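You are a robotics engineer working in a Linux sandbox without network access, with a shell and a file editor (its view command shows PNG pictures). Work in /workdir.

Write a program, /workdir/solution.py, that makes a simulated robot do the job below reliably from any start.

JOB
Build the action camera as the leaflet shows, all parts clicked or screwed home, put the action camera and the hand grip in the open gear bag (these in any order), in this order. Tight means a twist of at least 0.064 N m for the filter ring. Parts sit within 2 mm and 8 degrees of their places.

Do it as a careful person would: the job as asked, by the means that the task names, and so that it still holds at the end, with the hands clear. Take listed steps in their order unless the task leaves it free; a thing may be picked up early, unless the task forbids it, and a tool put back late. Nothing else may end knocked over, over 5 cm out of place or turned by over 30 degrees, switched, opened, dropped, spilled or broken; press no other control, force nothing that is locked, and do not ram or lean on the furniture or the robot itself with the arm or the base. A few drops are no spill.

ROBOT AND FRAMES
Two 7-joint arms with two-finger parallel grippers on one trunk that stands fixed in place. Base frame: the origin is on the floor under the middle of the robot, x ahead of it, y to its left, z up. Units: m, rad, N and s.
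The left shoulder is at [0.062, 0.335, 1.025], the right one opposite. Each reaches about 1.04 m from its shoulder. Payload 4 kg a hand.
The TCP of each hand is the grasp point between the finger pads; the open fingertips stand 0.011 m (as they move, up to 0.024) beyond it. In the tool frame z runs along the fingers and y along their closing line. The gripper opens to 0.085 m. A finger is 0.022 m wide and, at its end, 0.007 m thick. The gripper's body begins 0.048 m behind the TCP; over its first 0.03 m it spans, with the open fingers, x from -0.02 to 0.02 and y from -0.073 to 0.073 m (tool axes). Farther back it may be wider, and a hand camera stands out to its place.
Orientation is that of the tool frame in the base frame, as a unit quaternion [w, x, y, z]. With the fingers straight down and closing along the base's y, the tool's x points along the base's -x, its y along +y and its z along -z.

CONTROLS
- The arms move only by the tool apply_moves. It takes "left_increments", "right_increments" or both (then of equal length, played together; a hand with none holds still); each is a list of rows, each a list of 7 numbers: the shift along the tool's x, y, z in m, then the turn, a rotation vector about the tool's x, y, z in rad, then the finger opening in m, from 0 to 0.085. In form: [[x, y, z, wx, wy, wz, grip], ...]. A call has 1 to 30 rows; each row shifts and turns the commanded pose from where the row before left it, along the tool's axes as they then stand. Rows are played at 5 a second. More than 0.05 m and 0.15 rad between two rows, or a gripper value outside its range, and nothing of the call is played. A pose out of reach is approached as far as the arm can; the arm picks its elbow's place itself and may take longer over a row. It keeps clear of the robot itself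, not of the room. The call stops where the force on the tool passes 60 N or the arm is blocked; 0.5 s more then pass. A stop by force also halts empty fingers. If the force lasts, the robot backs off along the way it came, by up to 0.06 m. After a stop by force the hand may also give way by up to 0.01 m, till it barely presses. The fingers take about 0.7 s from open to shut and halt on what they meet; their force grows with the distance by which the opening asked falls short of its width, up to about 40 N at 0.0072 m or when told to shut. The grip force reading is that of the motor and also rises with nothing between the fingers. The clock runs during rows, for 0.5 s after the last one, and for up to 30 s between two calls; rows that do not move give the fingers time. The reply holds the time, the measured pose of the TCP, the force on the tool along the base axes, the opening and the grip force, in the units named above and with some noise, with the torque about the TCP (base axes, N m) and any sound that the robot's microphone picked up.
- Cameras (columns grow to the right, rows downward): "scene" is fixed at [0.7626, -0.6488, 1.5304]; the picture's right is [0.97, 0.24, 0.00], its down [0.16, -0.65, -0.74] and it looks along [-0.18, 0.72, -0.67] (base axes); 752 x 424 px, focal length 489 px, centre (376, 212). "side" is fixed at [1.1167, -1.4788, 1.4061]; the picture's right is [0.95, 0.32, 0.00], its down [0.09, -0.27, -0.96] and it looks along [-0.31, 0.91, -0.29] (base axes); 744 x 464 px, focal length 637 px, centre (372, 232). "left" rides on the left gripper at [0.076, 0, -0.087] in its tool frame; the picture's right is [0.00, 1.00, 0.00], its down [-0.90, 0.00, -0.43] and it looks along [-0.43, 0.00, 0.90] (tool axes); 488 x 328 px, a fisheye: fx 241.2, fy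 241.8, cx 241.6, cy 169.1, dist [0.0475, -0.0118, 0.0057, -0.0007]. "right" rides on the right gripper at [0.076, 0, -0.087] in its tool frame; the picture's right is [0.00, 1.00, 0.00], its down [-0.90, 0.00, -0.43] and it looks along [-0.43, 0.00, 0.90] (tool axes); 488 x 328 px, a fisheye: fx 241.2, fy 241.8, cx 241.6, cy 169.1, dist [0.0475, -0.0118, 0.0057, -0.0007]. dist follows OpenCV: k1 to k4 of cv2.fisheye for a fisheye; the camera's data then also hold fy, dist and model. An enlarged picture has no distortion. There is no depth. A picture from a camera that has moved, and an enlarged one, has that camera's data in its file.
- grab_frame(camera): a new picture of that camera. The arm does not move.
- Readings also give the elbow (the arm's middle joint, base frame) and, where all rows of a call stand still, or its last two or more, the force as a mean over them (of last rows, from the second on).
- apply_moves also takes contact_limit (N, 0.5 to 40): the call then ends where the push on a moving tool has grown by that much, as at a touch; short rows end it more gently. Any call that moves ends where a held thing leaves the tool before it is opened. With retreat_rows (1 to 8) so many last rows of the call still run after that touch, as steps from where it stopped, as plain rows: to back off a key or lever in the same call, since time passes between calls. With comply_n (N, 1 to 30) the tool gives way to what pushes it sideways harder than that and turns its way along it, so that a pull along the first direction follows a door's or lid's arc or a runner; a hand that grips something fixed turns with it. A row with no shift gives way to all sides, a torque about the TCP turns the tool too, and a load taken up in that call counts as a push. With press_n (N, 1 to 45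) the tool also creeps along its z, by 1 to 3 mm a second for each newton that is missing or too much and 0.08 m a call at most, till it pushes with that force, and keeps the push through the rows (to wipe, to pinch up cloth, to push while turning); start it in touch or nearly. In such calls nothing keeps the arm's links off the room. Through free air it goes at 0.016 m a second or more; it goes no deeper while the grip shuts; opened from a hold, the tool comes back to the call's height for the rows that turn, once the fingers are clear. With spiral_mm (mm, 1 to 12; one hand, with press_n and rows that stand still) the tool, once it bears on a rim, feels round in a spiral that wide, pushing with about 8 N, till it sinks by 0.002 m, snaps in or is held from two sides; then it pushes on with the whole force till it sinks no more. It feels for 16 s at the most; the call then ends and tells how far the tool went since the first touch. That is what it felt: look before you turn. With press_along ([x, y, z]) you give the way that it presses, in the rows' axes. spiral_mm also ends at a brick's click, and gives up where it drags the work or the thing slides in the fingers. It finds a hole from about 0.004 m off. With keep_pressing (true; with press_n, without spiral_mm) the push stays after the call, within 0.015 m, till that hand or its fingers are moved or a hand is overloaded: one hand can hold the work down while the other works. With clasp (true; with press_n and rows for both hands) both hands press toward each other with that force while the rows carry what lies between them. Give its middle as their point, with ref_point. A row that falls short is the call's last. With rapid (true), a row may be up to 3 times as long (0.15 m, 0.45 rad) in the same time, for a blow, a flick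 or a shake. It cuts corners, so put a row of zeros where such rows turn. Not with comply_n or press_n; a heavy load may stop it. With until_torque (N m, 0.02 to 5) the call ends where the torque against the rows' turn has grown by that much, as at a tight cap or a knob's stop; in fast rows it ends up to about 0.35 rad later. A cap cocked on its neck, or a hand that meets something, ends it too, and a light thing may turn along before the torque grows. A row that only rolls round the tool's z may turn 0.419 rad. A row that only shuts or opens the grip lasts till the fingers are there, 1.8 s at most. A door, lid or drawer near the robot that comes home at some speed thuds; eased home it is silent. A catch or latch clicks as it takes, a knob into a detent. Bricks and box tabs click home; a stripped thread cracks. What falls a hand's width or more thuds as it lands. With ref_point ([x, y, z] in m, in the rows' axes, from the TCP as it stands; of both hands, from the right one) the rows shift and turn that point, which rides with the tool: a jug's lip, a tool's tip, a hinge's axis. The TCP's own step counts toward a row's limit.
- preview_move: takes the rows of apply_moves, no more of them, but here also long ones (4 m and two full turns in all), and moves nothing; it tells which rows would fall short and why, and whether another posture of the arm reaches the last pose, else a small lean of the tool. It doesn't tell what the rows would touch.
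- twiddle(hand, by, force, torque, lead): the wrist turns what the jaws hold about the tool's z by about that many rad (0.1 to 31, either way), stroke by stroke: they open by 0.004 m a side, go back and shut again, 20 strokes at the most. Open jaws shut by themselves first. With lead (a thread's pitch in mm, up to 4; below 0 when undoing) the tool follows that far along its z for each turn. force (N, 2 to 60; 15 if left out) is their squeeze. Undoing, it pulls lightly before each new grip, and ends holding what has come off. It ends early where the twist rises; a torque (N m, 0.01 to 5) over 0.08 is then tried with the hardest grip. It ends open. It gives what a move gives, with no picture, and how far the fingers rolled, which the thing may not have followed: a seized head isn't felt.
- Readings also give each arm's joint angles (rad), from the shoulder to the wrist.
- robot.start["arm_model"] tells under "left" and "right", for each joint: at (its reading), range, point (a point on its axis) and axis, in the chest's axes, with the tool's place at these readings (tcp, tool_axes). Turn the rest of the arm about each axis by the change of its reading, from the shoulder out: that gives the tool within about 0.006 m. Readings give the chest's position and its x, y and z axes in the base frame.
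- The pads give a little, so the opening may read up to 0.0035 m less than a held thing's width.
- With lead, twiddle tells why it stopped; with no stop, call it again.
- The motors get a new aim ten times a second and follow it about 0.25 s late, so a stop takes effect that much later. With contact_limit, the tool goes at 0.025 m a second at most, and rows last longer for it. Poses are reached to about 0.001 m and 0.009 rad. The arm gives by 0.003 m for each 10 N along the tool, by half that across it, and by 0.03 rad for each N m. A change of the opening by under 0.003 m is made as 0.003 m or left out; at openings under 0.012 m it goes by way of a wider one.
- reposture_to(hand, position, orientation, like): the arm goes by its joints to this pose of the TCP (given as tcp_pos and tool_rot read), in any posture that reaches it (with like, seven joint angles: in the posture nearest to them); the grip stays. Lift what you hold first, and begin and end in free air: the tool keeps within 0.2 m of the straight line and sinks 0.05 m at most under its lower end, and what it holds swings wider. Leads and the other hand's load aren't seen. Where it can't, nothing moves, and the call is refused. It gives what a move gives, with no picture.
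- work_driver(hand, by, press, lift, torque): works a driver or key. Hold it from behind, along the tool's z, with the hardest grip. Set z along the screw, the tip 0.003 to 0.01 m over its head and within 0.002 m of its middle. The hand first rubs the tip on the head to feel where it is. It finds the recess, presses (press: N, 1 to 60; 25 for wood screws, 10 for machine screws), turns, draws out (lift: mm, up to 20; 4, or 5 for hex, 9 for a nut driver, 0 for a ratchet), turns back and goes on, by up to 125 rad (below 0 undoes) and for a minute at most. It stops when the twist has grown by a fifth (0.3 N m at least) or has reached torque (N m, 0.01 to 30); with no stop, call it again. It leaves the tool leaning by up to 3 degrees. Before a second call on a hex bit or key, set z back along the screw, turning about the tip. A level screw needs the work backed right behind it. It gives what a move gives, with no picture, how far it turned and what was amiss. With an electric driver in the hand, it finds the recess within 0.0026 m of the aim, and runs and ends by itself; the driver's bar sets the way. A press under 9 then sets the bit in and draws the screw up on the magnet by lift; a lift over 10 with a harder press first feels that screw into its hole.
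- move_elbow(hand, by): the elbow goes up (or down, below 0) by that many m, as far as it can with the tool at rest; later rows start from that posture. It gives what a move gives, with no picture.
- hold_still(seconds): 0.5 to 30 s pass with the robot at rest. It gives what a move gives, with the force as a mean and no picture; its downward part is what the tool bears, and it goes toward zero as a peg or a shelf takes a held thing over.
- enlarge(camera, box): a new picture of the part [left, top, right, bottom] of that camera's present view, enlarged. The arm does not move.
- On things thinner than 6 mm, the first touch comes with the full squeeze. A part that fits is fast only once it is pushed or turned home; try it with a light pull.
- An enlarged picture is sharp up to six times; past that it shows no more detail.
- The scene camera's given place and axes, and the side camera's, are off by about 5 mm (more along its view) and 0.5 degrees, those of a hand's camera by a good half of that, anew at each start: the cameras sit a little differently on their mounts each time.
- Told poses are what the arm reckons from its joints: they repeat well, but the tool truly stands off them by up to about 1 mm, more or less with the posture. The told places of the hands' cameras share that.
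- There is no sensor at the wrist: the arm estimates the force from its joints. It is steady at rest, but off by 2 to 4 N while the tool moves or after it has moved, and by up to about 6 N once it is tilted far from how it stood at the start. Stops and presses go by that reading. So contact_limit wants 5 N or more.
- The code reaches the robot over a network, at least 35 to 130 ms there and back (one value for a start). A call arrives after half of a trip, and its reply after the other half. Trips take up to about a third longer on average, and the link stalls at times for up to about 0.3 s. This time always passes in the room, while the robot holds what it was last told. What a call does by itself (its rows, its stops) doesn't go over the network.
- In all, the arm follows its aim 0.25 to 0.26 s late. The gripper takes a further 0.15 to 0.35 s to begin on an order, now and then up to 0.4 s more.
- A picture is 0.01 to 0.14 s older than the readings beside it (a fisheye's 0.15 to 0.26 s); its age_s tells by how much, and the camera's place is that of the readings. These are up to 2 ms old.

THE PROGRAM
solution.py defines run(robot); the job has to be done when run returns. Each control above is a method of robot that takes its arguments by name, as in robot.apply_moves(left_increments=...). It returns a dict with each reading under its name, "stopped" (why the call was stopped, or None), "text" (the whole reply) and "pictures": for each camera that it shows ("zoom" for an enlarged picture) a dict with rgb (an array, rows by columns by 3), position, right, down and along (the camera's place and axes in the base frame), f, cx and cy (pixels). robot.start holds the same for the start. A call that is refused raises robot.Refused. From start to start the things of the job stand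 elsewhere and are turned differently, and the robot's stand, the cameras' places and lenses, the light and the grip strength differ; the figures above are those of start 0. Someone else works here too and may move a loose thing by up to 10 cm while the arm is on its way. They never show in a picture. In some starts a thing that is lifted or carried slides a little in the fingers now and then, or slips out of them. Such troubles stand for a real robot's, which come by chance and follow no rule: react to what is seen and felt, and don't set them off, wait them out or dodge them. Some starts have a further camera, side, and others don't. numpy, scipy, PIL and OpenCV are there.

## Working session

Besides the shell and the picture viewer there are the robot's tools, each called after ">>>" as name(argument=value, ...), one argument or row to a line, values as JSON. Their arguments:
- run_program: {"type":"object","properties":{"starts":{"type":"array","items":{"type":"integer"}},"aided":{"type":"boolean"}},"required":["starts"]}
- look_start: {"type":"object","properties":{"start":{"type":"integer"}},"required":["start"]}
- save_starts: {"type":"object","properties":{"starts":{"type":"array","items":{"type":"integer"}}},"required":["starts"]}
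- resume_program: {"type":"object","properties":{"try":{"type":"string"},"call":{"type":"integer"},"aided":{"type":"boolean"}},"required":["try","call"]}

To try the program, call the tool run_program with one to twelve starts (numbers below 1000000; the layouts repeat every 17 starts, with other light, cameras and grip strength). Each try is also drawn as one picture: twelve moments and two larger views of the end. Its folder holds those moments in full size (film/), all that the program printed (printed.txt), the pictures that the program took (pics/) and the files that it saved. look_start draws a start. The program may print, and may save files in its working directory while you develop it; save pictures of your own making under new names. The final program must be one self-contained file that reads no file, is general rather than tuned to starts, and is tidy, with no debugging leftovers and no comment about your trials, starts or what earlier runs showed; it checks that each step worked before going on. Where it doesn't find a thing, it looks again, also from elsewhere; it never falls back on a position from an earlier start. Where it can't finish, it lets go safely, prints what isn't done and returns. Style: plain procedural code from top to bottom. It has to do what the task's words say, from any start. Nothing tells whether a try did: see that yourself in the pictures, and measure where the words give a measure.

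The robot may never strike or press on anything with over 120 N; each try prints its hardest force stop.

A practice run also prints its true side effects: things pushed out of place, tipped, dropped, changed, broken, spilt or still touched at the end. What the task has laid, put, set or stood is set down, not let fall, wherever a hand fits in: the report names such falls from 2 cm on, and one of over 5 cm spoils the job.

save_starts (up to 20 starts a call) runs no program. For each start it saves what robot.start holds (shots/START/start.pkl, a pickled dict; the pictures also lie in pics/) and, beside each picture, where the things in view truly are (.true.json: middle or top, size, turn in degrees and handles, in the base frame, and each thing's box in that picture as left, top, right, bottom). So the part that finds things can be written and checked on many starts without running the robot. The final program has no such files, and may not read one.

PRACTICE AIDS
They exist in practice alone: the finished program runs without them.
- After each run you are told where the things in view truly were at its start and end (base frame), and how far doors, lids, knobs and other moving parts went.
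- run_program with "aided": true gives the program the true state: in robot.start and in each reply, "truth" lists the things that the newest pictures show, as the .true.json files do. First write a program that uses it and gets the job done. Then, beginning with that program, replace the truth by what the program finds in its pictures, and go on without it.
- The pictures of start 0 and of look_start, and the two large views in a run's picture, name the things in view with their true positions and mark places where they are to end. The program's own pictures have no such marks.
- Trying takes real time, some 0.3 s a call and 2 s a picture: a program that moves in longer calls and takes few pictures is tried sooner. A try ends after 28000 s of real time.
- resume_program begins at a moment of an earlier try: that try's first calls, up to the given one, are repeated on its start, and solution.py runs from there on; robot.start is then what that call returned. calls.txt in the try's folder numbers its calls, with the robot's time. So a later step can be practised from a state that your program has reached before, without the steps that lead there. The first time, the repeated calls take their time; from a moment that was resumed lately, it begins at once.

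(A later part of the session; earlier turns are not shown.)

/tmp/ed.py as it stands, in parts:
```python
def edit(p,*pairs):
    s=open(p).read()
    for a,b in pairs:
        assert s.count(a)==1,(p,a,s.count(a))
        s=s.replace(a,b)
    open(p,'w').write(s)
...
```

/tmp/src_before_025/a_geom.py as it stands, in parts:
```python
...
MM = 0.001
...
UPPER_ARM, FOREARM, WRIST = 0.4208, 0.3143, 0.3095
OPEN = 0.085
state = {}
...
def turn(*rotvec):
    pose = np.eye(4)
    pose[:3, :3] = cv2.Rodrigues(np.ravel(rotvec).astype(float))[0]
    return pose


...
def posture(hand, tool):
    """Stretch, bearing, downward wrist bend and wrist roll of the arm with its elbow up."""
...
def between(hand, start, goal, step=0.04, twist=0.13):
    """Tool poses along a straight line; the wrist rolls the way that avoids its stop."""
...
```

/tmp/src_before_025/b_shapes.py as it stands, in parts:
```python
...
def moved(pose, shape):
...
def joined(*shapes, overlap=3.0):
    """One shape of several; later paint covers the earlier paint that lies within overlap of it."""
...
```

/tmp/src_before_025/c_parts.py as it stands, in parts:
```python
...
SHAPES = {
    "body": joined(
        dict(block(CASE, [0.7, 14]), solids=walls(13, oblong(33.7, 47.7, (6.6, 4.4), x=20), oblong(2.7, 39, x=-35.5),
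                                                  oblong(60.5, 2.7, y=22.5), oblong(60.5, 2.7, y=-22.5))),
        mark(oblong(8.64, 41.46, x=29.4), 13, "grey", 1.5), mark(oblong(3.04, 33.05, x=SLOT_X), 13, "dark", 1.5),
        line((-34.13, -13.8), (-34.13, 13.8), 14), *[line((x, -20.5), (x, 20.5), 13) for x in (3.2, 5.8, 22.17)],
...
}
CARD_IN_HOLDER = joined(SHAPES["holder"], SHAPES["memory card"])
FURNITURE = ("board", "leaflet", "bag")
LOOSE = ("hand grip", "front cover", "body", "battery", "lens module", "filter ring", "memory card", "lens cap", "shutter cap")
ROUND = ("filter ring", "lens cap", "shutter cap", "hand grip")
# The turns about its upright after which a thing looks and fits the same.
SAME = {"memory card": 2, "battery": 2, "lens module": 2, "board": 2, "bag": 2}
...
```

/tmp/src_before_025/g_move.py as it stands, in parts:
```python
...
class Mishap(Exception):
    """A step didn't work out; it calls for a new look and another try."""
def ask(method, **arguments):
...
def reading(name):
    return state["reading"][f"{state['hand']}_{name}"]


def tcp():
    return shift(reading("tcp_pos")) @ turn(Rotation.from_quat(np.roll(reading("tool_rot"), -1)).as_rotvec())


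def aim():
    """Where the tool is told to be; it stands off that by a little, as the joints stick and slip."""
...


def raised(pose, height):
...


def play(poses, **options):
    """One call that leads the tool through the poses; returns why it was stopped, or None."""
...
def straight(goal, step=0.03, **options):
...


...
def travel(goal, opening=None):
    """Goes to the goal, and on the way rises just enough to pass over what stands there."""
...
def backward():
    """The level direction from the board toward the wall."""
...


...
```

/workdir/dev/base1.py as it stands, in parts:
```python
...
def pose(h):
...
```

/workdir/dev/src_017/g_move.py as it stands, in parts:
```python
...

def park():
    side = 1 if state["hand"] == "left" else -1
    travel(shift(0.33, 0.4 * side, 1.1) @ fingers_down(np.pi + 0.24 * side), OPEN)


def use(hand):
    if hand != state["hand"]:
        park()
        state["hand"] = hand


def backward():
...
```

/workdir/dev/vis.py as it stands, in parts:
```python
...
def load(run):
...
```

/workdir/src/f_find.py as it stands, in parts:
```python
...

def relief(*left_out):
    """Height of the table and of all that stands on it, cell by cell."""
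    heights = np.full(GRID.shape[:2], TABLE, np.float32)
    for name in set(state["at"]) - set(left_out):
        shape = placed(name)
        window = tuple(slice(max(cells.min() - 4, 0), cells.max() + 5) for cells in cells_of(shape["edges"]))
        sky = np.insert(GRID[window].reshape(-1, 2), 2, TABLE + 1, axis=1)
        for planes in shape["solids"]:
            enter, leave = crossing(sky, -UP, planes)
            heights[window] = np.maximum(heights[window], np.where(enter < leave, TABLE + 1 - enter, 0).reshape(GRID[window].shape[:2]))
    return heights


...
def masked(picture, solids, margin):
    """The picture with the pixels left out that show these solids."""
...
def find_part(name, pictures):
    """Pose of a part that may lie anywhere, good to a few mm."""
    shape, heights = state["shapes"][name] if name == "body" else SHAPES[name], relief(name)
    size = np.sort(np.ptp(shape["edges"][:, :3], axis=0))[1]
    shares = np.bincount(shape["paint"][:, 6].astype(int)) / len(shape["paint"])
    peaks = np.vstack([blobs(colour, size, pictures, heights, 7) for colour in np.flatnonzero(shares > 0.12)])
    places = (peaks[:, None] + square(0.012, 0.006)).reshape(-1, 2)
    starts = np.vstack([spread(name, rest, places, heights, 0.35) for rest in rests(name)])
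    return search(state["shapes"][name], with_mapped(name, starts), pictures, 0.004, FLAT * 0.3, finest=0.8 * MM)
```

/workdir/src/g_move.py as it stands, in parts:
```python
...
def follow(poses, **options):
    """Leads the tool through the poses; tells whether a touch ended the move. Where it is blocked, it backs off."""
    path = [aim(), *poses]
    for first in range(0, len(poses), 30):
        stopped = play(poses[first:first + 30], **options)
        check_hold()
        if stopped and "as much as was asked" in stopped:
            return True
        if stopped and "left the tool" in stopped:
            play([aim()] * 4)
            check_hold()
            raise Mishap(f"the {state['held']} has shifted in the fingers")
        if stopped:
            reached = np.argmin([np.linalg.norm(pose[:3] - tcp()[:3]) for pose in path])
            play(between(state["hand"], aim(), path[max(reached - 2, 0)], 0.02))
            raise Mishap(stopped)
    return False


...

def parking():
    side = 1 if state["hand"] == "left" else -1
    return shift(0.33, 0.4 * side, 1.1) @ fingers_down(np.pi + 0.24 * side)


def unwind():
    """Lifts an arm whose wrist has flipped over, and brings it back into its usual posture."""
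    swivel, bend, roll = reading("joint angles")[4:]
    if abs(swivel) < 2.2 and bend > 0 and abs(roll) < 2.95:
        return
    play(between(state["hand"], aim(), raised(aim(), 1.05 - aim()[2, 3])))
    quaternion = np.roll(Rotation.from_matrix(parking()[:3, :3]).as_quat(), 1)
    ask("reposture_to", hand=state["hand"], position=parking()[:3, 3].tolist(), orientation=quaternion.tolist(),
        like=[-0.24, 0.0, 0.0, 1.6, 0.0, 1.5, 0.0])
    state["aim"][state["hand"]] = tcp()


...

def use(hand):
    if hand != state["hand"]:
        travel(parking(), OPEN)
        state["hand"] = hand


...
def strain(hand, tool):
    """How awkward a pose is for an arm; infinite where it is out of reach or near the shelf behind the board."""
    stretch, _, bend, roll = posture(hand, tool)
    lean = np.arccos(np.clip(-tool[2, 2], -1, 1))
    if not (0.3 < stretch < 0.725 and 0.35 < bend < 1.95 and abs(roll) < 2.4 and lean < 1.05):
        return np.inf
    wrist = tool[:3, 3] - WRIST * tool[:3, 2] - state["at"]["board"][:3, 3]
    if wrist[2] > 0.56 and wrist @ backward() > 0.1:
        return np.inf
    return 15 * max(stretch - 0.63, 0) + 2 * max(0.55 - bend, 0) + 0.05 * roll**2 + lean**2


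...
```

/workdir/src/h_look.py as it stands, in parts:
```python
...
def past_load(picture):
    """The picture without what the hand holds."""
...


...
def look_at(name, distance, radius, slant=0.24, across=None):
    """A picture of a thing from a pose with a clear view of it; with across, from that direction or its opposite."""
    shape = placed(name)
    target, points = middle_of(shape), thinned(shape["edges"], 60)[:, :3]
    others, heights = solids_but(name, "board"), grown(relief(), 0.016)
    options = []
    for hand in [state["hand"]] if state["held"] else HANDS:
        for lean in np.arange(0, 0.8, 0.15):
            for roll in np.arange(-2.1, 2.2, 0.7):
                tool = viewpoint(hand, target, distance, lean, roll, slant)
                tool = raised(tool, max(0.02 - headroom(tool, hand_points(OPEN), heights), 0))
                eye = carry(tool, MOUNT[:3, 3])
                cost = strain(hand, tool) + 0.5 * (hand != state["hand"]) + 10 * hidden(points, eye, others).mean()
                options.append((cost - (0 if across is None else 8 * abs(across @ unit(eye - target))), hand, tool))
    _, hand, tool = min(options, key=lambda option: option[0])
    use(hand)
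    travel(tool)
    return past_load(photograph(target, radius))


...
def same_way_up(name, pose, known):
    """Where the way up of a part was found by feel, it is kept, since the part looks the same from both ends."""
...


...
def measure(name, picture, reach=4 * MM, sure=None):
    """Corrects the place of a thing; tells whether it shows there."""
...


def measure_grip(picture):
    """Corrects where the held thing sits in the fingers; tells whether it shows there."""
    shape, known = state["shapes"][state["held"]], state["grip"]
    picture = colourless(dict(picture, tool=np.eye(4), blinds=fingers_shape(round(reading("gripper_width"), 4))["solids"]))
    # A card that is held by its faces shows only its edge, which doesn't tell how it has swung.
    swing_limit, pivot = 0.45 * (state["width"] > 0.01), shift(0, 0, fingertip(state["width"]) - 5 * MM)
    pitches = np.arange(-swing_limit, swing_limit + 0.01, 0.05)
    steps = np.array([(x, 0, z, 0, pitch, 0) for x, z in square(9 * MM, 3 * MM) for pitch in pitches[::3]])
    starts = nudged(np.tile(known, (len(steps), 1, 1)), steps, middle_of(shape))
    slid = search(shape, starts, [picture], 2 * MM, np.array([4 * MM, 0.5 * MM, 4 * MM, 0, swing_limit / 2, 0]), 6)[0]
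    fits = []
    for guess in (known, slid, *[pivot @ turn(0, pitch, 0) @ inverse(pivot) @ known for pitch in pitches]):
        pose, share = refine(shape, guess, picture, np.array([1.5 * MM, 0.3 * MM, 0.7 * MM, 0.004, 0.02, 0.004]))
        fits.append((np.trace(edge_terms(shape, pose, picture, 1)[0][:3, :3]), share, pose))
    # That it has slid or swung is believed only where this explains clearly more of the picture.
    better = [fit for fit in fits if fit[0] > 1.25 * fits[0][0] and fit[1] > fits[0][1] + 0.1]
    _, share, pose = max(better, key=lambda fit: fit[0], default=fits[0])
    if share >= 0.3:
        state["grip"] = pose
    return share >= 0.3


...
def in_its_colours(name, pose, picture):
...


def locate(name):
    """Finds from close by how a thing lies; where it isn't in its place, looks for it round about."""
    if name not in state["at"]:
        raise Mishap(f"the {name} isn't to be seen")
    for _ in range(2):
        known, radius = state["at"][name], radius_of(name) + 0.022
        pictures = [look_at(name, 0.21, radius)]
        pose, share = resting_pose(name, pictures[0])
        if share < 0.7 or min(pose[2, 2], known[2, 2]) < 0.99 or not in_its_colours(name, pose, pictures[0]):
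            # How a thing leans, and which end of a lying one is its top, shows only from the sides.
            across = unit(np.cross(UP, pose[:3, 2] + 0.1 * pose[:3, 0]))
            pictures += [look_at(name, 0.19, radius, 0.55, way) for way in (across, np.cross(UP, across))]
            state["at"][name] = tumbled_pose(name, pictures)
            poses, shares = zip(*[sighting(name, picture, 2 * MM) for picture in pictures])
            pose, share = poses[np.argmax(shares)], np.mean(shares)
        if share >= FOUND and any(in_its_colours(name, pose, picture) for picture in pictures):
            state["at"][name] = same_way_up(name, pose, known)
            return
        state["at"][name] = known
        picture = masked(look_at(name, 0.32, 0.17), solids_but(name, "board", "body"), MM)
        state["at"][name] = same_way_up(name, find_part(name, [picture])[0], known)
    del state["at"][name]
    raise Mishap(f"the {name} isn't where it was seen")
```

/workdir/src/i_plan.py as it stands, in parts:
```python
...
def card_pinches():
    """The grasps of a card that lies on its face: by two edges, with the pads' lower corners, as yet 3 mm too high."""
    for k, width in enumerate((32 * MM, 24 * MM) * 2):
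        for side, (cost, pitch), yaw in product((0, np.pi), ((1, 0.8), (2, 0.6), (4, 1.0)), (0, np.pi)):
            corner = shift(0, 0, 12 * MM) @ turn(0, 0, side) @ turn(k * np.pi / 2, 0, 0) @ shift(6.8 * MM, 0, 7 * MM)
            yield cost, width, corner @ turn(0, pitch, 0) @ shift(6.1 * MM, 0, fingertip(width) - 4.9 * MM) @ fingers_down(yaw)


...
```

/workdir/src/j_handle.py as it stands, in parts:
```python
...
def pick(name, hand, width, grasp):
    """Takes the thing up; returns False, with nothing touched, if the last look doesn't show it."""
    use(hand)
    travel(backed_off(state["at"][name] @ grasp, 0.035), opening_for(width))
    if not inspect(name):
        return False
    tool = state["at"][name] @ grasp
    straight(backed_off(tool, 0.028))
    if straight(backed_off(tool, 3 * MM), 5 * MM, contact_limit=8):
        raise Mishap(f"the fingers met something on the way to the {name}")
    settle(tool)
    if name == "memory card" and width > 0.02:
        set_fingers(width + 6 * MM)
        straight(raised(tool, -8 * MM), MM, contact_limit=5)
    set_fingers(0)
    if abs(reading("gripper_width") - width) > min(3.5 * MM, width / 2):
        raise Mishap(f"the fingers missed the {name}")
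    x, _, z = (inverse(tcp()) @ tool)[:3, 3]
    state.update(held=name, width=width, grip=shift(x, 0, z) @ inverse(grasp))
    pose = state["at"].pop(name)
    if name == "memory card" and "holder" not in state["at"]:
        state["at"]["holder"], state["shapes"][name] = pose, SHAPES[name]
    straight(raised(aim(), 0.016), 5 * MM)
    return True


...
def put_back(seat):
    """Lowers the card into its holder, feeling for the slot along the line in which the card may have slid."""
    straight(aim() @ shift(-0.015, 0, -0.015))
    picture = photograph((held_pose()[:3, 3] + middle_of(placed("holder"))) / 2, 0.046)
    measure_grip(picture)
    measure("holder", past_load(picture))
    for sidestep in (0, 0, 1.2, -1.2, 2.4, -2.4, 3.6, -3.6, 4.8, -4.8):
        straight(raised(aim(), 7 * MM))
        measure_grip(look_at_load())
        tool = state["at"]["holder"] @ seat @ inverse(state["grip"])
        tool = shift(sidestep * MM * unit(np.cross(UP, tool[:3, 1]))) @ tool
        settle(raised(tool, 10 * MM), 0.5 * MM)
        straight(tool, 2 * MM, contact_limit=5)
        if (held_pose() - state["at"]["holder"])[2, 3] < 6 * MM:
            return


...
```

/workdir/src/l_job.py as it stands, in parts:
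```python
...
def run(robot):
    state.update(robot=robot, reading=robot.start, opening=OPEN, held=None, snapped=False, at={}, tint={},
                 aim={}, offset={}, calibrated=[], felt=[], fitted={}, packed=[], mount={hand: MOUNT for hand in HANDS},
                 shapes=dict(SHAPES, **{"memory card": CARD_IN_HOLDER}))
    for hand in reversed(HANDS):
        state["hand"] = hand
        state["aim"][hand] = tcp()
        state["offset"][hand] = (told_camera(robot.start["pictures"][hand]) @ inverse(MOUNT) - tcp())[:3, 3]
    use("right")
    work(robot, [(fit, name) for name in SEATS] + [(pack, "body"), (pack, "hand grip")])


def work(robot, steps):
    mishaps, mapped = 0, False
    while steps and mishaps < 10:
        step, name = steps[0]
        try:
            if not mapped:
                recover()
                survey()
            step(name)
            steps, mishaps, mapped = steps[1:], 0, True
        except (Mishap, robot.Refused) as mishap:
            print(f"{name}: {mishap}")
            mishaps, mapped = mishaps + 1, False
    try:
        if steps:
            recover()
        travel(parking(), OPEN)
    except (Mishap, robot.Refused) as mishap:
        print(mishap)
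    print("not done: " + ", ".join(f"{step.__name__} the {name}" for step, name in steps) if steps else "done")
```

```bash
cd /workdir; cat dev/layer.py dev/build.sh dev/story.sh dev/ed.py dev/stats.py; ls dev runs | tr '\n' ' '
```

```text
# ================================================================ development only
import resource, pickle, time, sys, traceback
np.set_printoptions(precision=2, suppress=True, linewidth=200)
DEV = dict(calls=0, pics=0, fits=[], meta=[], truth={}, depth=0)
LOGF = open('log.txt', 'w')
TRUE = {'body': 'action camera', 'battery': 'camera battery'}
def log(*a):
    print(f"[{DEV['calls']}] {state['reading']['time']:.0f}s" + ' ' * DEV['depth'], *a, file=LOGF, flush=True)
def brief(v):
    if isinstance(v, np.ndarray) and v.shape == (4, 4):
        return f"<{v[0,3]*1e3:.1f},{v[1,3]*1e3:.1f},{v[2,3]*1e3:.1f} y{np.degrees(np.arctan2(v[1,0],v[0,0])):.1f} t{np.degrees(np.arccos(min(abs(v[2,2]),1))):.1f}>"
    if isinstance(v, dict): return f"pic{v.get('n')}"
    if isinstance(v, (list, tuple)): return '[' + ','.join(brief(x) for x in v[:4]) + ']'
    if isinstance(v, (float, np.floating)): return f"{v:.3f}"
    return getattr(v, '__name__', str(v))[:40]
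_ask = ask
def ask(method, **arguments):
    DEV['calls'] += 1
    try: r = _ask(method, **arguments)
    except state['robot'].Refused as e:
        log('REFUSED', method, e); raise
    if 'left_tcp_pos' in r:
        j = np.array(reading('joint angles')); DEV.setdefault('joints', []).append((DEV['calls'], state['hand'], j, tcp()))
        if abs(j[4]) > 1.4 or j[5] < 0.3 or abs(j[6]) > 2.7 or method == 'reposture_to': log('JOINTS', method, state['hand'], j, np.array(posture(state['hand'], tcp())))
    for t in r.get('truth') or []:
        old = DEV['truth'].get(t['name']); DEV['truth'][t['name']] = t
        if old and np.linalg.norm(np.subtract(old['centre'], t['centre'])) > 0.006 and t['name'] not in [TRUE.get(n, n) for n in (state['held'], *state['fitted'])]:
            log('TRUTH moved', t['name'], old['centre'], '->', t['centre'], t.get('yaw'), t.get('tilt'))
    extra = [l[:160] for l in r['text'].split('\n') if l and not l.startswith(('left_', 'right_', 'chest', 'time', 'right joints')) and 'as much as was asked' not in l and 'joints allow' not in l]
    if method != 'enlarge' and extra: log('TEXT', extra)
    if 'press_n' in arguments or 'contact_limit' in arguments:
        log('press %s' % arguments['press_n'] if 'press_n' in arguments else 'guard' + (' STOP' if r['stopped'] else ''), brief(tcp()), 'F', reading('ft_force'), 'Tz', reading('ft_torque')[2], 'w', reading('gripper_width'),
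            'in body %s' % ((inverse(state['at']['body']) @ held_pose())[:3, 3] * 1e3) if state['held'] and 'body' in state['at'] else '')
    return r
_photograph = photograph
def photograph(*a):
    p = _photograph(*a); DEV['pics'] += 1; p['n'] = DEV['pics']
    DEV['meta'].append(dict({k: p[k] for k in ('n', 'hand', 'tool', 'f', 'centre')}, w=reading('gripper_width'), tint=state['tint'].get(p['hand']), truth=dict(DEV['truth']),
        state={k: (dict(v) if isinstance(v, dict) else list(v) if isinstance(v, list) else v) for k, v in state.items() if k not in ('robot', 'reading')}))
    return p
_refine = refine
def refine(shape, pose, picture, doubt, others=()):
    out, share = _refine(shape, pose, picture, doubt, others)
    DEV['fits'].append(dict(n=picture['n'], by=sys._getframe(1).f_code.co_name, shape=shape, pose=out, start=pose, share=share, tool=picture['tool'], blinds=[*picture['blinds'], *others], mount=state['mount'][picture['hand']]))
    DEV.setdefault('shares', []).append(round(float(share), 2))
    return out, share
def traced(name):
    f = globals()[name]
    def g(*a, **k):
        big = name in ('fit', 'pack', 'survey', 'put_aside', 'insert', 'screw_home', 'set_down', 'recover', 'pick', 'put_back')
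        if name in ('fit', 'pack'):
            pickle.dump(({k: v for k, v in state.items() if k not in ('robot', 'reading')}), open(f"state_{DEV['calls']}.pkl", 'wb'))
        if big: log('>', name, *[brief(x) for x in a]); DEV['depth'] += 1
        c0 = DEV['calls']; DEV['shares'] = []; t0 = time.process_time()
        before = state['grip'] if name == 'measure_grip' else state['at'].get(a[0]) if name == 'measure' else None
        try: r = f(*a, **k)
        except Mishap as m:
            if big: log('MISHAP', m)
            raise
        finally: DEV['depth'] -= big
        note = ''
        if name == 'measure_grip':
            d = state['grip'] @ inverse(before); note = f"d={(state['grip']-before)[:3,3]*1e3} r={np.degrees(rotvec_of(d))}"
        if name == 'measure': note = brief(state['at'][a[0]]) + f" d={(state['at'][a[0]]-before)[:3,3]*1e3}"
        if name == 'locate':
            t = DEV['truth'].get(TRUE.get(a[0], a[0])); note = brief(state['at'][a[0]]) + (f" true {t['centre']} {t['yaw']} {t['tilt']}" if t else '')
        if name == 'locate_bag': note = brief(state['at']['bag']) + str(DEV['truth'].get('open gear bag', {}).get('centre'))
        if name == 'survey': note = ' '.join(f"{n}{brief(p)}" for n, p in state['at'].items())
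        if name == 'calibrate':
            e = inverse(MOUNT) @ state['mount'][state['hand']]; note = f"{e[:3,3]*1e3} {np.degrees(rotvec_of(e))}"
        if name == 'settle':
            e = inverse(a[0]) @ tcp(); log('settle', (e[:3, 3] * 1e3).round(2), np.degrees(rotvec_of(e)).round(2), 'calls', DEV['calls'] - c0); return r
        if not big or name == 'survey': log(name, *[brief(x) for x in a[:1 if name == 'sits' else 2]], '=', brief(r) if r is not None else '', note, DEV['shares'] or '', f"{time.process_time()-t0:.1f}s")
        return r
    g.__name__ = name; globals()[name] = g
for _n in ('fit', 'pack', 'survey', 'put_aside', 'insert', 'screw_home', 'set_down', 'recover', 'pick', 'locate', 'locate_bag', 'measure', 'measure_grip', 'gap_of', 'twist', 'hook_cover', 'body_turn', 'calibrate', 'find_part', 'find_furniture', 'settle', 'put_back'): traced(_n)
_pick, _follow, RND = pick, follow, np.random.default_rng()
def pick(name, *a):
    r = _pick(name, *a)
    if r and INJECT and DEV.get('slips', 0) < 3 and RND.random() < INJECT.get(name, INJECT['*']) * 0.3 ** DEV.get('slips ' + name, 0):
        DEV['slip'] = 1 if RND.random() < 0.85 else 2
    else: DEV['slip'] = 0
    return r
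def follow(poses, **o):
    if state['held'] and DEV.get('slip') and not o and (len(poses) > 7 or (DEV['slip'] == 1 and sys._getframe(2).f_code.co_name == 'insert')):
        DEV['slip'] -= 1
        if not DEV['slip']:
            name = state['held']; k = int(RND.integers(1, max(len(poses) - 3, 2)))
            DEV['slips'] = DEV.get('slips', 0) + 1; DEV['slips ' + name] = DEV.get('slips ' + name, 0) + 1
            _follow(poses[:k])
            log('INJECT', name, k, len(poses), brief(held_pose())); print('INJECT', name, brief(held_pose()))
            state['opening'] = opening_for(state['width']); play([aim()] * 3 + list(poses[k:k + 2]))
            state['opening'] = 0; play([aim()] * 4); check_hold()
            raise Mishap(f"the {name} has shifted in the fingers")
    return _follow(poses, **o)
_run, _work = run, work
def work(robot, steps): _work(robot, steps[:STEPS])
def run(robot):
    try:
        if RESUME:
            state.update(pickle.load(open(RESUME, 'rb')), robot=robot, reading=robot.start)
            robot.start['pictures'] = {h: dict(cx=241.6, cy=169.1, f=241.2, dist=[0.0475], rgb=np.zeros((328, 488, 3))) for h in HANDS}
            state.setdefault('felt', [])
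            if not state['fitted']: state['shapes']['body'] = SHAPES['body']
            ask('hold_still', seconds=0.5)
            steps = [(fit, n) for n in SEATS if n not in state['fitted']] + [(pack, n) for n in ('body', 'hand grip') if n not in state['packed']]
            real = survey
            globals().update(survey=lambda: globals().update(survey=real))
            work(robot, steps[:STEPS])
        else: _run(robot)
    except Exception:
        print(traceback.format_exc()[-1500:])
    finally:
        pickle.dump((DEV['meta'], DEV['fits']), open('fits.pkl', 'wb')); pickle.dump(DEV.get('joints'), open('joints.pkl', 'wb')); print('calls', DEV['calls'], 'pics', DEV['pics'], 'time', state['reading']['time'], 'cpu %.0f' % time.process_time(), 'rss', resource.getrusage(resource.RUSAGE_SELF).ru_maxrss // 1024)
cd /workdir
if [ "$1" = final ]; then cat src/[a-z]_*.py > solution.py; else cat src/[a-z]_*.py dev/layer.py > solution.py; echo "RESUME = '$1'" >> solution.py; echo "STEPS = ${STEPS:-None}" >> solution.py; echo "INJECT = ${INJECT:-None}" >> solution.py; fi
python3 -m py_compile solution.py && wc -l solution.py
# usage: story.sh run [from] [to]
grep "locate \|> pick\|> set_down\|> put_\|MISHAP\|INJECT\|> insert\|guard STOP\|gap_of" /workdir/runs/$1/log.txt | awk -v a=${2:-0} -v b=${3:-99999} '{n=substr($1,2)+0; if(n>=a&&n<=b) print}' | sed 's/ [0-9]*s / /; s/memory //g; s/ F \[.*Tz [-0-9.]*//; s/ [0-9.]*s$//; s/  */ /g' | awk '{k=$0; sub(/^[^ ]* /,"",k); if(k!=p) print; p=k}' | cut -c1-150
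def edit(p,*pairs):
    s=open(p).read()
    for a,b in pairs:
        assert s.count(a)==1,(p,a,s.count(a))
        s=s.replace(a,b)
    open(p,'w').write(s)
def cut(p,a,b,new=''):
    s=open(p).read(); i=s.index(a); j=s.index(b,i) if b else len(s)
    open(p,'w').write(s[:i]+new+s[j:])
import sys,glob,re,collections
for d in sorted(glob.glob(f'/workdir/runs/{sys.argv[1]}_*'), key=lambda d:int(d.split('start')[1])):
    L=open(d+'/log.txt').read().split('\n')
    tries=collections.OrderedDict(); cur=None; aside=[]; mish=[]; low=[]
    for l in L:
        m=re.search(r'> insert (\w+ ?\w*)',l)
        if m: cur=m.group(1).strip(); tries[cur]=tries.get(cur,-1)
        if re.search(r'> (fit|pack|screw_home|recover)',l): cur=None
        if cur and 'measure_grip' in l: tries[cur]+=1
        m=re.search(r'> put_aside ([a-z ]+)',l)
        if m: aside.append(m.group(1).strip().split()[-1])
        m=re.search(r'^\[(\d+)\].*MISHAP (.*)',l)
        if m and (not mish or mish[-1][1]!=m.group(2)): mish.append((m.group(1),m.group(2)))
    s=int(d.split('start')[1])
    print(s,f'L{s%17}',' '.join(f"{k.split()[-1][:4]}{v}" for k,v in tries.items() if v!=1),'| aside',','.join(aside),'|',mish[:3], 'reach' if any('out of reach' in l for l in L) else '', open(d+'/printed.txt').read().strip().split('\n')[-2][:30])
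dev: ba.py ba1.py ba2.py ba3.py ba4.py ba5.py base0.py base1.py bay1.py bay2.py bay3.py build.sh card0.py card1.py card2.py closeups.pkl col1.py col2.py collect.py data.py ed.py grip0.py grip1.py grip2.py hue1.py lay.py layer.py m1.py m2.py mont.py mounts.pkl own.pkl padcal.py padmounts.pkl paint1.py par.sh pb.py pinches.py plan1.py plan2.py plan3.py plan4.py rect.py route1.py s1.py s2.py s3.py s3r.py s4.py see.py shelf.py shelf2.py src_017 st.py stats.py story.sh t1.py t2.py t3.py t4.py t5.py t6.py t7.py topview.py tumble.py v1.py v2.py v3.py v4.py vis.py wind.py  runs: 002_start0 003_start2 004_start4 005_start4 006_start4 007_start4 008_start4 009_start4 010_start4 011_start4 012_start17 013_start18 013_start19 013_start20 013_start21 013_start22 013_start23 013_start24 013_start25 014_start26 014_start27 014_start28 014_start29 014_start30 014_start31 014_start32 014_start33 015_start0 016_start38 017_start34 017_start35 017_start36 017_start37 017_start39 017_start40 017_start41 017_start43 017_start44 017_start45 017_start46 017_start48 018_start35 018_start40 018_start41 018_start42 018_start46 018_start47 018_start49 018_start50 018_start51 018_start54 018_start55 018_start62 019_start52 019_start53 019_start56 019_start57 019_start58 019_start59 019_start60 019_start61 019_start63 019_start64 019_start65 019_start66 020_start68 020_start69 020_start70 020_start71 020_start73 020_start74 020_start75 020_start76 020_start77 020_start79 020_start80 020_start82 021_start71 022_start71 023_start71 024_start83 024_start84 024_start85 024_start86 024_start87 024_start88 024_start89 024_start90 024_start91 024_start92 024_start93 024_start94 025_start100 025_start101 025_start102 025_start103 025_start104 025_start105 025_start106 025_start95 025_start96 025_start97 025_start98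 025_start99 
```

```bash
cd /workdir; cat > /tmp/j.py <<'E'
import glob,pickle,numpy as np,os
np.set_printoptions(precision=1,suppress=True,linewidth=200)
for d in sorted(glob.glob('runs/020_*')+glob.glob('runs/025_*')+glob.glob('runs/019_*')):
    if not os.path.exists(d+'/joints.pkl'): continue
    J=pickle.load(open(d+'/joints.pkl','rb'))
    out=d[5:]
    for h in ('left','right'):
        a=np.array([j[2] for j in J if j[1]==h])
        m=np.maximum(abs(a[:,0]),abs(a[:,2]))
        out+=f" {h[0]} n{len(a)} max{abs(a[:,0]).max():.1f},{abs(a[:,2]).max():.1f} >1.5:{(m>1.5).mean():.2f} >2.2:{(m>2.2).mean():.2f} j2[{a[:,1].min():.1f},{a[:,1].max():.1f}]"
    print(out)
E
python3 /tmp/j.py; grep -h "JOINTS reposture" runs/02*/log.txt | cut -c1-150 | head
```

```text
019_start52 l n95 max0.8,1.0 >1.5:0.00 >2.2:0.00 j2[-0.1,1.0] r n133 max2.3,2.7 >1.5:0.42 >2.2:0.32 j2[-0.9,1.2]
019_start53 l n65 max0.8,0.9 >1.5:0.00 >2.2:0.00 j2[-0.1,1.0] r n51 max0.8,0.5 >1.5:0.00 >2.2:0.00 j2[-0.1,0.9]
019_start56 l n205 max1.3,0.9 >1.5:0.00 >2.2:0.00 j2[-0.2,1.1] r n190 max1.3,0.9 >1.5:0.00 >2.2:0.00 j2[-0.2,1.0]
019_start57 l n92 max0.6,0.7 >1.5:0.00 >2.2:0.00 j2[-0.1,1.2] r n325 max0.9,0.7 >1.5:0.00 >2.2:0.00 j2[-0.1,1.3]
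019_start58 l n97 max0.9,1.0 >1.5:0.00 >2.2:0.00 j2[-0.1,0.9] r n139 max0.9,0.9 >1.5:0.00 >2.2:0.00 j2[-0.1,1.0]
019_start59 l n46 max0.6,0.4 >1.5:0.00 >2.2:0.00 j2[-0.1,0.9] r n66 max1.5,1.1 >1.5:0.00 >2.2:0.00 j2[-0.3,1.1]
019_start60 l n83 max0.7,0.6 >1.5:0.00 >2.2:0.00 j2[-0.1,1.2] r n181 max2.5,2.6 >1.5:0.66 >2.2:0.52 j2[-1.1,1.1]
019_start61 l n86 max0.6,0.7 >1.5:0.00 >2.2:0.00 j2[-0.1,1.2] r n65 max1.0,1.2 >1.5:0.00 >2.2:0.00 j2[-0.1,1.0]
019_start63 l n71 max0.8,0.6 >1.5:0.00 >2.2:0.00 j2[-0.1,1.2] r n355 max1.2,0.7 >1.5:0.00 >2.2:0.00 j2[-0.1,1.5]
019_start64 l n103 max0.6,0.8 >1.5:0.00 >2.2:0.00 j2[-0.1,1.2] r n366 max1.8,1.9 >1.5:0.01 >2.2:0.00 j2[-0.1,1.4]
019_start65 l n94 max0.6,0.3 >1.5:0.00 >2.2:0.00 j2[-0.1,1.0] r n119 max0.7,0.7 >1.5:0.00 >2.2:0.00 j2[-0.1,1.1]
019_start66 l n102 max0.8,0.7 >1.5:0.00 >2.2:0.00 j2[-0.1,1.1] r n138 max2.4,2.4 >1.5:0.40 >2.2:0.27 j2[-1.1,1.2]
020_start68 l n168 max2.3,2.7 >1.5:0.23 >2.2:0.07 j2[-1.6,1.3] r n80 max1.0,1.2 >1.5:0.00 >2.2:0.00 j2[-0.1,1.2]
020_start69 l n207 max0.9,0.9 >1.5:0.00 >2.2:0.00 j2[-0.1,1.1] r n249 max1.5,1.1 >1.5:0.02 >2.2:0.00 j2[-0.1,1.4]
020_start70 l n139 max1.1,1.0 >1.5:0.00 >2.2:0.00 j2[-0.1,1.2] r n270 max1.2,1.3 >1.5:0.00 >2.2:0.00 j2[-0.1,1.1]
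020_start71 l n66 max2.5,2.8 >1.5:0.41 >2.2:0.23 j2[-0.9,1.3] r n101 max1.6,2.0 >1.5:0.05 >2.2:0.00 j2[-0.1,1.2]
020_start73 l n392 max1.3,1.2 >1.5:0.00 >2.2:0.00 j2[-0.1,1.4] r n48 max0.7,0.8 >1.5:0.00 >2.2:0.00 j2[-0.1,0.9]
020_start74 l n192 max1.7,1.5 >1.5:0.03 >2.2:0.00 j2[-0.2,1.3] r n442 max1.8,2.0 >1.5:0.02 >2.2:0.00 j2[-0.1,1.5]
020_start75 l n244 max0.9,1.1 >1.5:0.00 >2.2:0.00 j2[-0.1,1.1] r n161 max1.7,1.2 >1.5:0.02 >2.2:0.00 j2[-0.4,0.9]
020_start76 l n301 max1.7,2.1 >1.5:0.06 >2.2:0.00 j2[-0.1,1.4] r n495 max2.4,2.3 >1.5:0.12 >2.2:0.09 j2[-1.2,1.3]
020_start77 l n77 max0.7,1.0 >1.5:0.00 >2.2:0.00 j2[-0.1,1.0] r n346 max0.8,1.1 >1.5:0.00 >2.2:0.00 j2[-0.1,1.3]
020_start79 l n209 max0.8,1.1 >1.5:0.00 >2.2:0.00 j2[-0.1,1.3] r n245 max0.9,0.9 >1.5:0.00 >2.2:0.00 j2[-0.1,1.3]
020_start80 l n57 max0.8,0.5 >1.5:0.00 >2.2:0.00 j2[-0.1,0.9] r n805 max1.3,1.0 >1.5:0.00 >2.2:0.00 j2[-0.2,1.3]
020_start82 l n36 max0.5,0.4 >1.5:0.00 >2.2:0.00 j2[-0.1,0.9] r n85 max0.6,1.0 >1.5:0.00 >2.2:0.00 j2[-0.1,1.2]
025_start100 l n148 max0.5,0.5 >1.5:0.00 >2.2:0.00 j2[-0.1,1.0] r n61 max0.7,0.9 >1.5:0.00 >2.2:0.00 j2[-0.1,1.0]
025_start101 l n30 max0.5,0.7 >1.5:0.00 >2.2:0.00 j2[-0.1,1.0] r n69 max0.7,0.5 >1.5:0.00 >2.2:0.00 j2[-0.1,1.1]
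025_start102 l n249 max0.8,0.8 >1.5:0.00 >2.2:0.00 j2[-0.1,0.9] r n157 max1.3,1.2 >1.5:0.00 >2.2:0.00 j2[-0.1,1.6]
025_start103 l n57 max0.7,0.9 >1.5:0.00 >2.2:0.00 j2[-0.1,1.3] r n117 max1.4,1.1 >1.5:0.00 >2.2:0.00 j2[-0.1,1.4]
025_start104 l n29 max0.8,1.0 >1.5:0.00 >2.2:0.00 j2[-0.1,0.9] r n56 max2.0,2.3 >1.5:0.50 >2.2:0.34 j2[-0.9,1.0]
025_start105 l n84 max0.7,0.7 >1.5:0.00 >2.2:0.00 j2[-0.1,1.4] r n265 max2.7,2.4 >1.5:0.11 >2.2:0.05 j2[-1.4,1.7]
025_start106 l n305 max1.3,1.0 >1.5:0.00 >2.2:0.00 j2[-0.2,1.4] r n270 max3.1,2.4 >1.5:0.15 >2.2:0.12 j2[-1.5,1.2]
025_start95 l n119 max2.4,2.8 >1.5:0.39 >2.2:0.20 j2[-1.0,0.9] r n113 max1.3,1.3 >1.5:0.00 >2.2:0.00 j2[-0.1,1.3]
025_start96 l n113 max0.9,0.6 >1.5:0.00 >2.2:0.00 j2[-0.1,1.3] r n110 max1.8,2.3 >1.5:0.02 >2.2:0.02 j2[-0.2,1.5]
025_start97 l n62 max0.8,1.2 >1.5:0.00 >2.2:0.00 j2[-0.1,1.5] r n170 max1.7,1.1 >1.5:0.08 >2.2:0.00 j2[-0.2,1.4]
025_start98 l n41 max1.1,1.0 >1.5:0.00 >2.2:0.00 j2[-0.3,1.0] r n115 max1.3,0.7 >1.5:0.00 >2.2:0.00 j2[-0.1,1.3]
025_start99 l n25 max0.4,0.5 >1.5:0.00 >2.2:0.00 j2[-0.1,1.0] r n99 max0.7,0.9 >1.5:0.00 >2.2:0.00 j2[-0.1,1.1]
[414] 1091s  JOINTS reposture_to left [-0.32 -0.08 -0.05  1.76 -0.    1.46  0.02] [0.47 0.24 1.46 0.  ]
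[277] 916s   JOINTS reposture_to left [-0.24 -0.08  0.01  1.76  0.    1.46  0.01] [0.47 0.24 1.46 0.01]
[223] 483s  JOINTS reposture_to left [-0.36 -0.08 -0.09  1.76 -0.01  1.46  0.03] [0.47 0.24 1.46 0.  ]
```

```bash
cd /workdir; rm -rf /tmp/src_before_026; cp -r src /tmp/src_before_026; cat > /tmp/e1.py <<'E'
exec(open('/workdir/dev/ed.py').read())
edit('src/c_parts.py',
('''CARD_IN_HOLDER = joined(SHAPES["holder"], SHAPES["memory card"])
''','''CARD_IN_HOLDER = joined(SHAPES["holder"], SHAPES["memory card"])
# The card's short edges count severalfold, since they alone tell its two thin sides apart.
LOOSE_CARD = dict(SHAPES["memory card"])
LOOSE_CARD["edges"] = np.repeat(LOOSE_CARD["edges"], np.where(abs(LOOSE_CARD["edges"][:, 3]) > 0.9, 6, 1), axis=0)
'''))
edit('src/f_find.py',
('''def relief(*left_out):''','''def own_shape(name):
    """The shape of a thing by itself; that of the body includes what has been fitted to it."""
    return state["shapes"][name] if name == "body" else SHAPES[name]


def relief(*left_out):'''),
('''    """Pose of a part that may lie anywhere, good to a few mm."""
    shape, heights = state["shapes"][name] if name == "body" else SHAPES[name], relief(name)
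''','''    """Pose of a part that may lie anywhere but where it has lately been missed from close by, good to a few mm."""
    shape, heights = own_shape(name), relief(name)
    missed = [solid for pose in state["missed"][name][-4:] for solid in moved(pose, shape)["solids"]]
    pictures = [masked(picture, missed, 4 * MM) for picture in pictures]
'''))
edit('src/g_move.py',
('''        if stopped and "left the tool" in stopped:''','''        if stopped and state["held"] and "left the tool" in stopped:'''),
('''def parking():
    side = 1 if state["hand"] == "left" else -1
''','''def parking(hand):
    side = 1 if hand == "left" else -1
'''),
('''def unwind():
    """Lifts an arm whose wrist has flipped over, and brings it back into its usual posture."""
    swivel, bend, roll = reading("joint angles")[4:]
    if abs(swivel) < 2.2 and bend > 0 and abs(roll) < 2.95:
        return
    play(between(state["hand"], aim(), raised(aim(), 1.05 - aim()[2, 3])))
    quaternion = np.roll(Rotation.from_matrix(parking()[:3, :3]).as_quat(), 1)
    ask("reposture_to", hand=state["hand"], position=parking()[:3, 3].tolist(), orientation=quaternion.tolist(),
        like=[-0.24, 0.0, 0.0, 1.6, 0.0, 1.5, 0.0])
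    state["aim"][state["hand"]] = tcp()
''','''def wound_up():
    """Whether the joints of the shoulder have turned far against each other."""
    first, _, third = np.abs(reading("joint angles")[:3])
    return min(first, third) > 1.5


def near_a_stop():
    first, _, third, _, swivel, bend, roll = reading("joint angles")
    return max(abs(first), abs(third), abs(roll)) > 2.95 or abs(swivel) > 2.2 or bend < 0


def unwind():
    """Lifts the arm, and brings it back into its usual posture."""
    hand = state["hand"]
    play(between(hand, aim(), raised(aim(), max(1.05 - aim()[2, 3], 0))))
    quaternion = np.roll(Rotation.from_matrix(parking(hand)[:3, :3]).as_quat(), 1)
    ask("reposture_to", hand=hand, position=parking(hand)[:3, 3].tolist(), orientation=quaternion.tolist(),
        like=[-0.24, 0.0, 0.0, 1.6, 0.0, 1.5, 0.0])
    state["aim"][hand] = tcp()
'''),
('''    unwind()
    hand, start''','''    if near_a_stop():
        unwind()
    hand, start'''),
('''def use(hand):
    if hand != state["hand"]:
        travel(parking(), OPEN)
        state["hand"] = hand
''','''def park():
    travel(parking(state["hand"]), OPEN)
    if wound_up():
        unwind()


def use(hand):
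    if hand != state["hand"] or (wound_up() and not state["held"]):
        park()
    state["hand"] = hand
'''),
('''    """How awkward a pose is for an arm; infinite where it is out of reach or near the shelf behind the board."""''',
 '''    """How awkward a pose is for an arm; infinite out of reach, near the other hand or near the shelf behind the board."""'''),
('''    wrist = tool[:3, 3] - WRIST * tool[:3, 2] - state["at"]["board"][:3, 3]
    if wrist[2] > 0.56 and wrist @ backward() > 0.1:
        return np.inf
''','''    wrist, board = tool[:3, 3] - WRIST * tool[:3, 2], state["at"]["board"][:3, 3]
    other = parking("left" if hand == "right" else "right")[:2, 3]
    if min(np.linalg.norm(wrist[:2] - other), np.linalg.norm(tool[:2, 3] - other)) < 0.2:
        return np.inf
    if wrist[2] - board[2] > 0.56 and (wrist - board) @ backward() > 0.1:
        return np.inf
'''))
edit('src/h_look.py',
('''    _, hand, tool = min(options, key=lambda option: option[0])
    use(hand)''','''    cost, hand, tool = min(options, key=lambda option: option[0])
    if cost == np.inf:
        raise Mishap(f"the {name} is out of sight")
    use(hand)'''),
('''    shape, known = state["shapes"][state["held"]], state["grip"]
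    picture = colourless''','''    shape, known = own_shape(state["held"]), state["grip"]
    picture = colourless'''),
('''        if share < 0.7 or min(pose[2, 2], known[2, 2]) < 0.99 or not in_its_colours(name, pose, pictures[0]):
''','''        upright = min(pose[2, 2], known[2, 2]) > 0.99 and state["shapes"][name] is not LOOSE_CARD
        if share < 0.7 or not upright or not in_its_colours(name, pose, pictures[0]):
'''),
('''            state["at"][name] = same_way_up(name, pose, known)
            return
        state["at"][name] = known
''','''            state["at"][name], state["missed"][name] = same_way_up(name, pose, known), []
            return
        state["at"][name] = known
        state["missed"][name].append(known)
'''))
edit('src/i_plan.py',
('''            yield cost, width, corner @ turn(0, pitch, 0)''','''            yield cost + 2 * (k % 2), width, corner @ turn(0, pitch, 0)'''))
edit('src/j_handle.py',
('''pose, SHAPES[name]
    straight(raised(aim(), 0.016)''','''pose, LOOSE_CARD
    straight(raised(aim(), 0.016)'''),
('''    measure("holder", past_load(picture))''','''    measure("holder", past_load(picture), reach=0)'''))
edit('src/l_job.py',
('''travel(parking(), OPEN)''','''park()'''),
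('''                 shapes=dict(''','''                 missed={name: [] for name in LOOSE}, shapes=dict('''))
edit('dev/layer.py',
('''            state.setdefault('felt', [])
''','''            state.setdefault('felt', []); state.setdefault('missed', {n: [] for n in LOOSE})
            if 'holder' in state['at']: state['shapes']['memory card'] = LOOSE_CARD
'''))
E
python3 /tmp/e1.py; grep -n "parking()" -r src dev/*.py | head; cat dev/base1.py | head -30; cat dev/par.sh; sed -n 1,60p dev/plan1.py
```

```text
import numpy as np, cv2, time, pickle
from scipy.spatial.transform import Rotation as Rot
np.set_printoptions(precision=4,suppress=True,linewidth=200)
S={}; CMD={}; G={}
def note(r):
    if 'left_tcp_pos' in r: S['r']=r
    return r
def pose(h):
    r=S['r']; q=r[h+'_tool_rot']
    return np.array(r[h+'_tcp_pos'],float), Rot.from_quat([q[1],q[2],q[3],q[0]]).as_matrix()
def Rz(a): return Rot.from_rotvec([0,0,a]).as_matrix()
def Ry(a): return Rot.from_rotvec([0,a,0]).as_matrix()
def Rx(a): return Rot.from_rotvec([a,0,0]).as_matrix()
def down(yaw): return Rz(yaw)@np.diag([-1.,1,-1])
def yaw_of(R): return np.arctan2(-R[0,1],R[1,1])
def tip(w): return np.sqrt(0.05715**2-(w/2-0.0055)**2)-0.033
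def init(robot):
    note(robot.start)
    for h in('left','right'): CMD[h]=pose(h); G[h]=min(0.085,S['r'][h+'_gripper_width'])
def rows_to(p0,R0,p1,R1,grip,step=0.04,turn=0.13):
    w=Rot.from_matrix(R0.T@R1).as_rotvec()
    n=int(max(1,np.ceil(np.linalg.norm(p1-p0)/step),np.ceil(np.linalg.norm(w)/turn)))
    out=[];R=R0
    for i in range(n):
        out.append([*(R.T@(p1-p0)/n),*(w/n),grip]); R=R@Rot.from_rotvec(w/n).as_matrix()
    return [[float(v) for v in r] for r in out]
def extra(r):
    return [l for l in r['text'].split('\n') if not l.startswith(('left','right_','chest','time','right joints'))]
def rep(h,tag):
    r=S['r']; p,R=pose(h)
(python3 $1 0 9 $2 $3 > /tmp/a.txt 2>&1 &  python3 $1 9 17 $2 $3 > /tmp/b.txt 2>&1; wait); cat /tmp/a.txt /tmp/b.txt
import sys,glob,json,time
for _f in sorted(glob.glob('/workdir/src/[a-l]_*.py')): exec(compile(open(_f).read(),_f,'exec'))
import pickle
np.set_printoptions(precision=3,suppress=True,linewidth=200)
exec(open('/workdir/dev/vis.py').read().split('def cpose')[0].split('for _f')[0])
src=open('/workdir/dev/vis.py').read(); exec(src[src.index('def true_pose'):src.index('def overlay')]); exec(src[src.index('TRUE='):src.index('def tint_of')])
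CL=pickle.load(open('/workdir/dev/closeups.pkl','rb'))
def locate(name): pass
def locate_bag(): pass
def pick(name,hand,width,grasp):
    state['hand']=hand; t=state['at'][name]@grasp; state.update(held=name,width=width,grip=inverse(grasp)); pose=state['at'].pop(name)
    if name=='memory card' and 'holder' not in state['at']: state['at']['holder']=pose; state['shapes'][name]=SHAPES[name]
    maps=[grown(relief(),m*MM) for m in(10,6,2)]
    LOG.append(f"{name.split()[-1][:4]}:{hand[0]} b{np.arccos(-grasp[2,2]):.1f} e{effort(hand,t,width,maps):.1f}"); return True
def tip_out(name): raise Mishap('TIP')
def tcp(): return np.eye(4)
state['grip']=np.eye(4)
def set_down(goal,rise=0.05):
    maps=[grown(relief(),m*MM) for m in(10,6,2)]
    LOG[-1]+=f">({goal[0,3]:.2f},{goal[1,3]:.2f},{goal[2,3]:.3f}{'L' if goal[2,2]<.7 else ''}) e{effort(state['hand'],goal@inverse(state['grip']),state['width'],maps):.1f}"
    state['at'][state['held']]=goal; state['held']=None
for run in RUNS[int(sys.argv[1]):int(sys.argv[2])]:
    REC,T=pickle.load(open(run+'/rec.pkl','rb')); LOG=[]; t0=time.time()
    state.update(hand='right',held=None,holder=None,fitted={},packed=[],shapes=dict(SHAPES, **{"memory card": joined(SHAPES["holder"], SHAPES["memory card"])}))
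    state['at']={'board':board_pose(T),'leaflet':leaf_pose(T)@shift(0,-0.096,0),'bag':bag_pose(T),**CL[run[-2:]]}
    try:
        for name in SEATS:
            place_body(name); goal=fetch(name,seats,square_on=True); set_down(goal); LOG[-1]=LOG[-1].split('>')[0]+'>'+LOG[-1].split()[-1]
            del state['at'][name]; state['fitted'][name]=None
            state['shapes']['body']=exposed(joined(state['shapes']['body'],moved(inverse(state['at']['body'])@goal,SHAPES[name]),overlap=0))
        for name in('body','hand grip'):
            set_down(fetch(name,bag_spots)); state['packed'].append(name)
    except Mishap as m: LOG.append('FAIL '+str(m))
    print(int(run[-2:])%17,' | '.join(LOG),f'{time.time()-t0:.0f}s',flush=True)
```

```bash
cd /workdir/dev; sh par.sh plan1.py | cut -c1-60,200-330 | awk '{print $1, ($0 ~ /FAIL/ ? "FAIL" : "ok"), $NF}' | tr '\n' ';'; cd ..; STEPS=1 INJECT="{'memory card':1.0,'*':0}" sh dev/build.sh
```

```text
0 ok e0.1>(0.65,0.35,0.741;1 ok e0.1>(0.62,0.31,0.741);2 ok 4s;3 ok 8s;4 ok 10s;5 ok 6s;6 ok e0.0>(0.69,0.32,0.741);7 ok e0.1>(0.71,0.24,0.741);8 ok e1.0>(0.72,0.28,0.741);9 ok 10s;10 ok e0.7>(0.82,0.13,0.749);11 ok e0.8>e1;12 ok 11s;13 ok 9s;14 ok e0.0>(0.65,0.35,0.741);15 ok 7s;16 ok 11s;1913 solution.py
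```

```bash
cat /tmp/a.txt /tmp/b.txt | grep -c FAIL; cat /tmp/a.txt /tmp/b.txt | wc -l
```

```text
0
17
```

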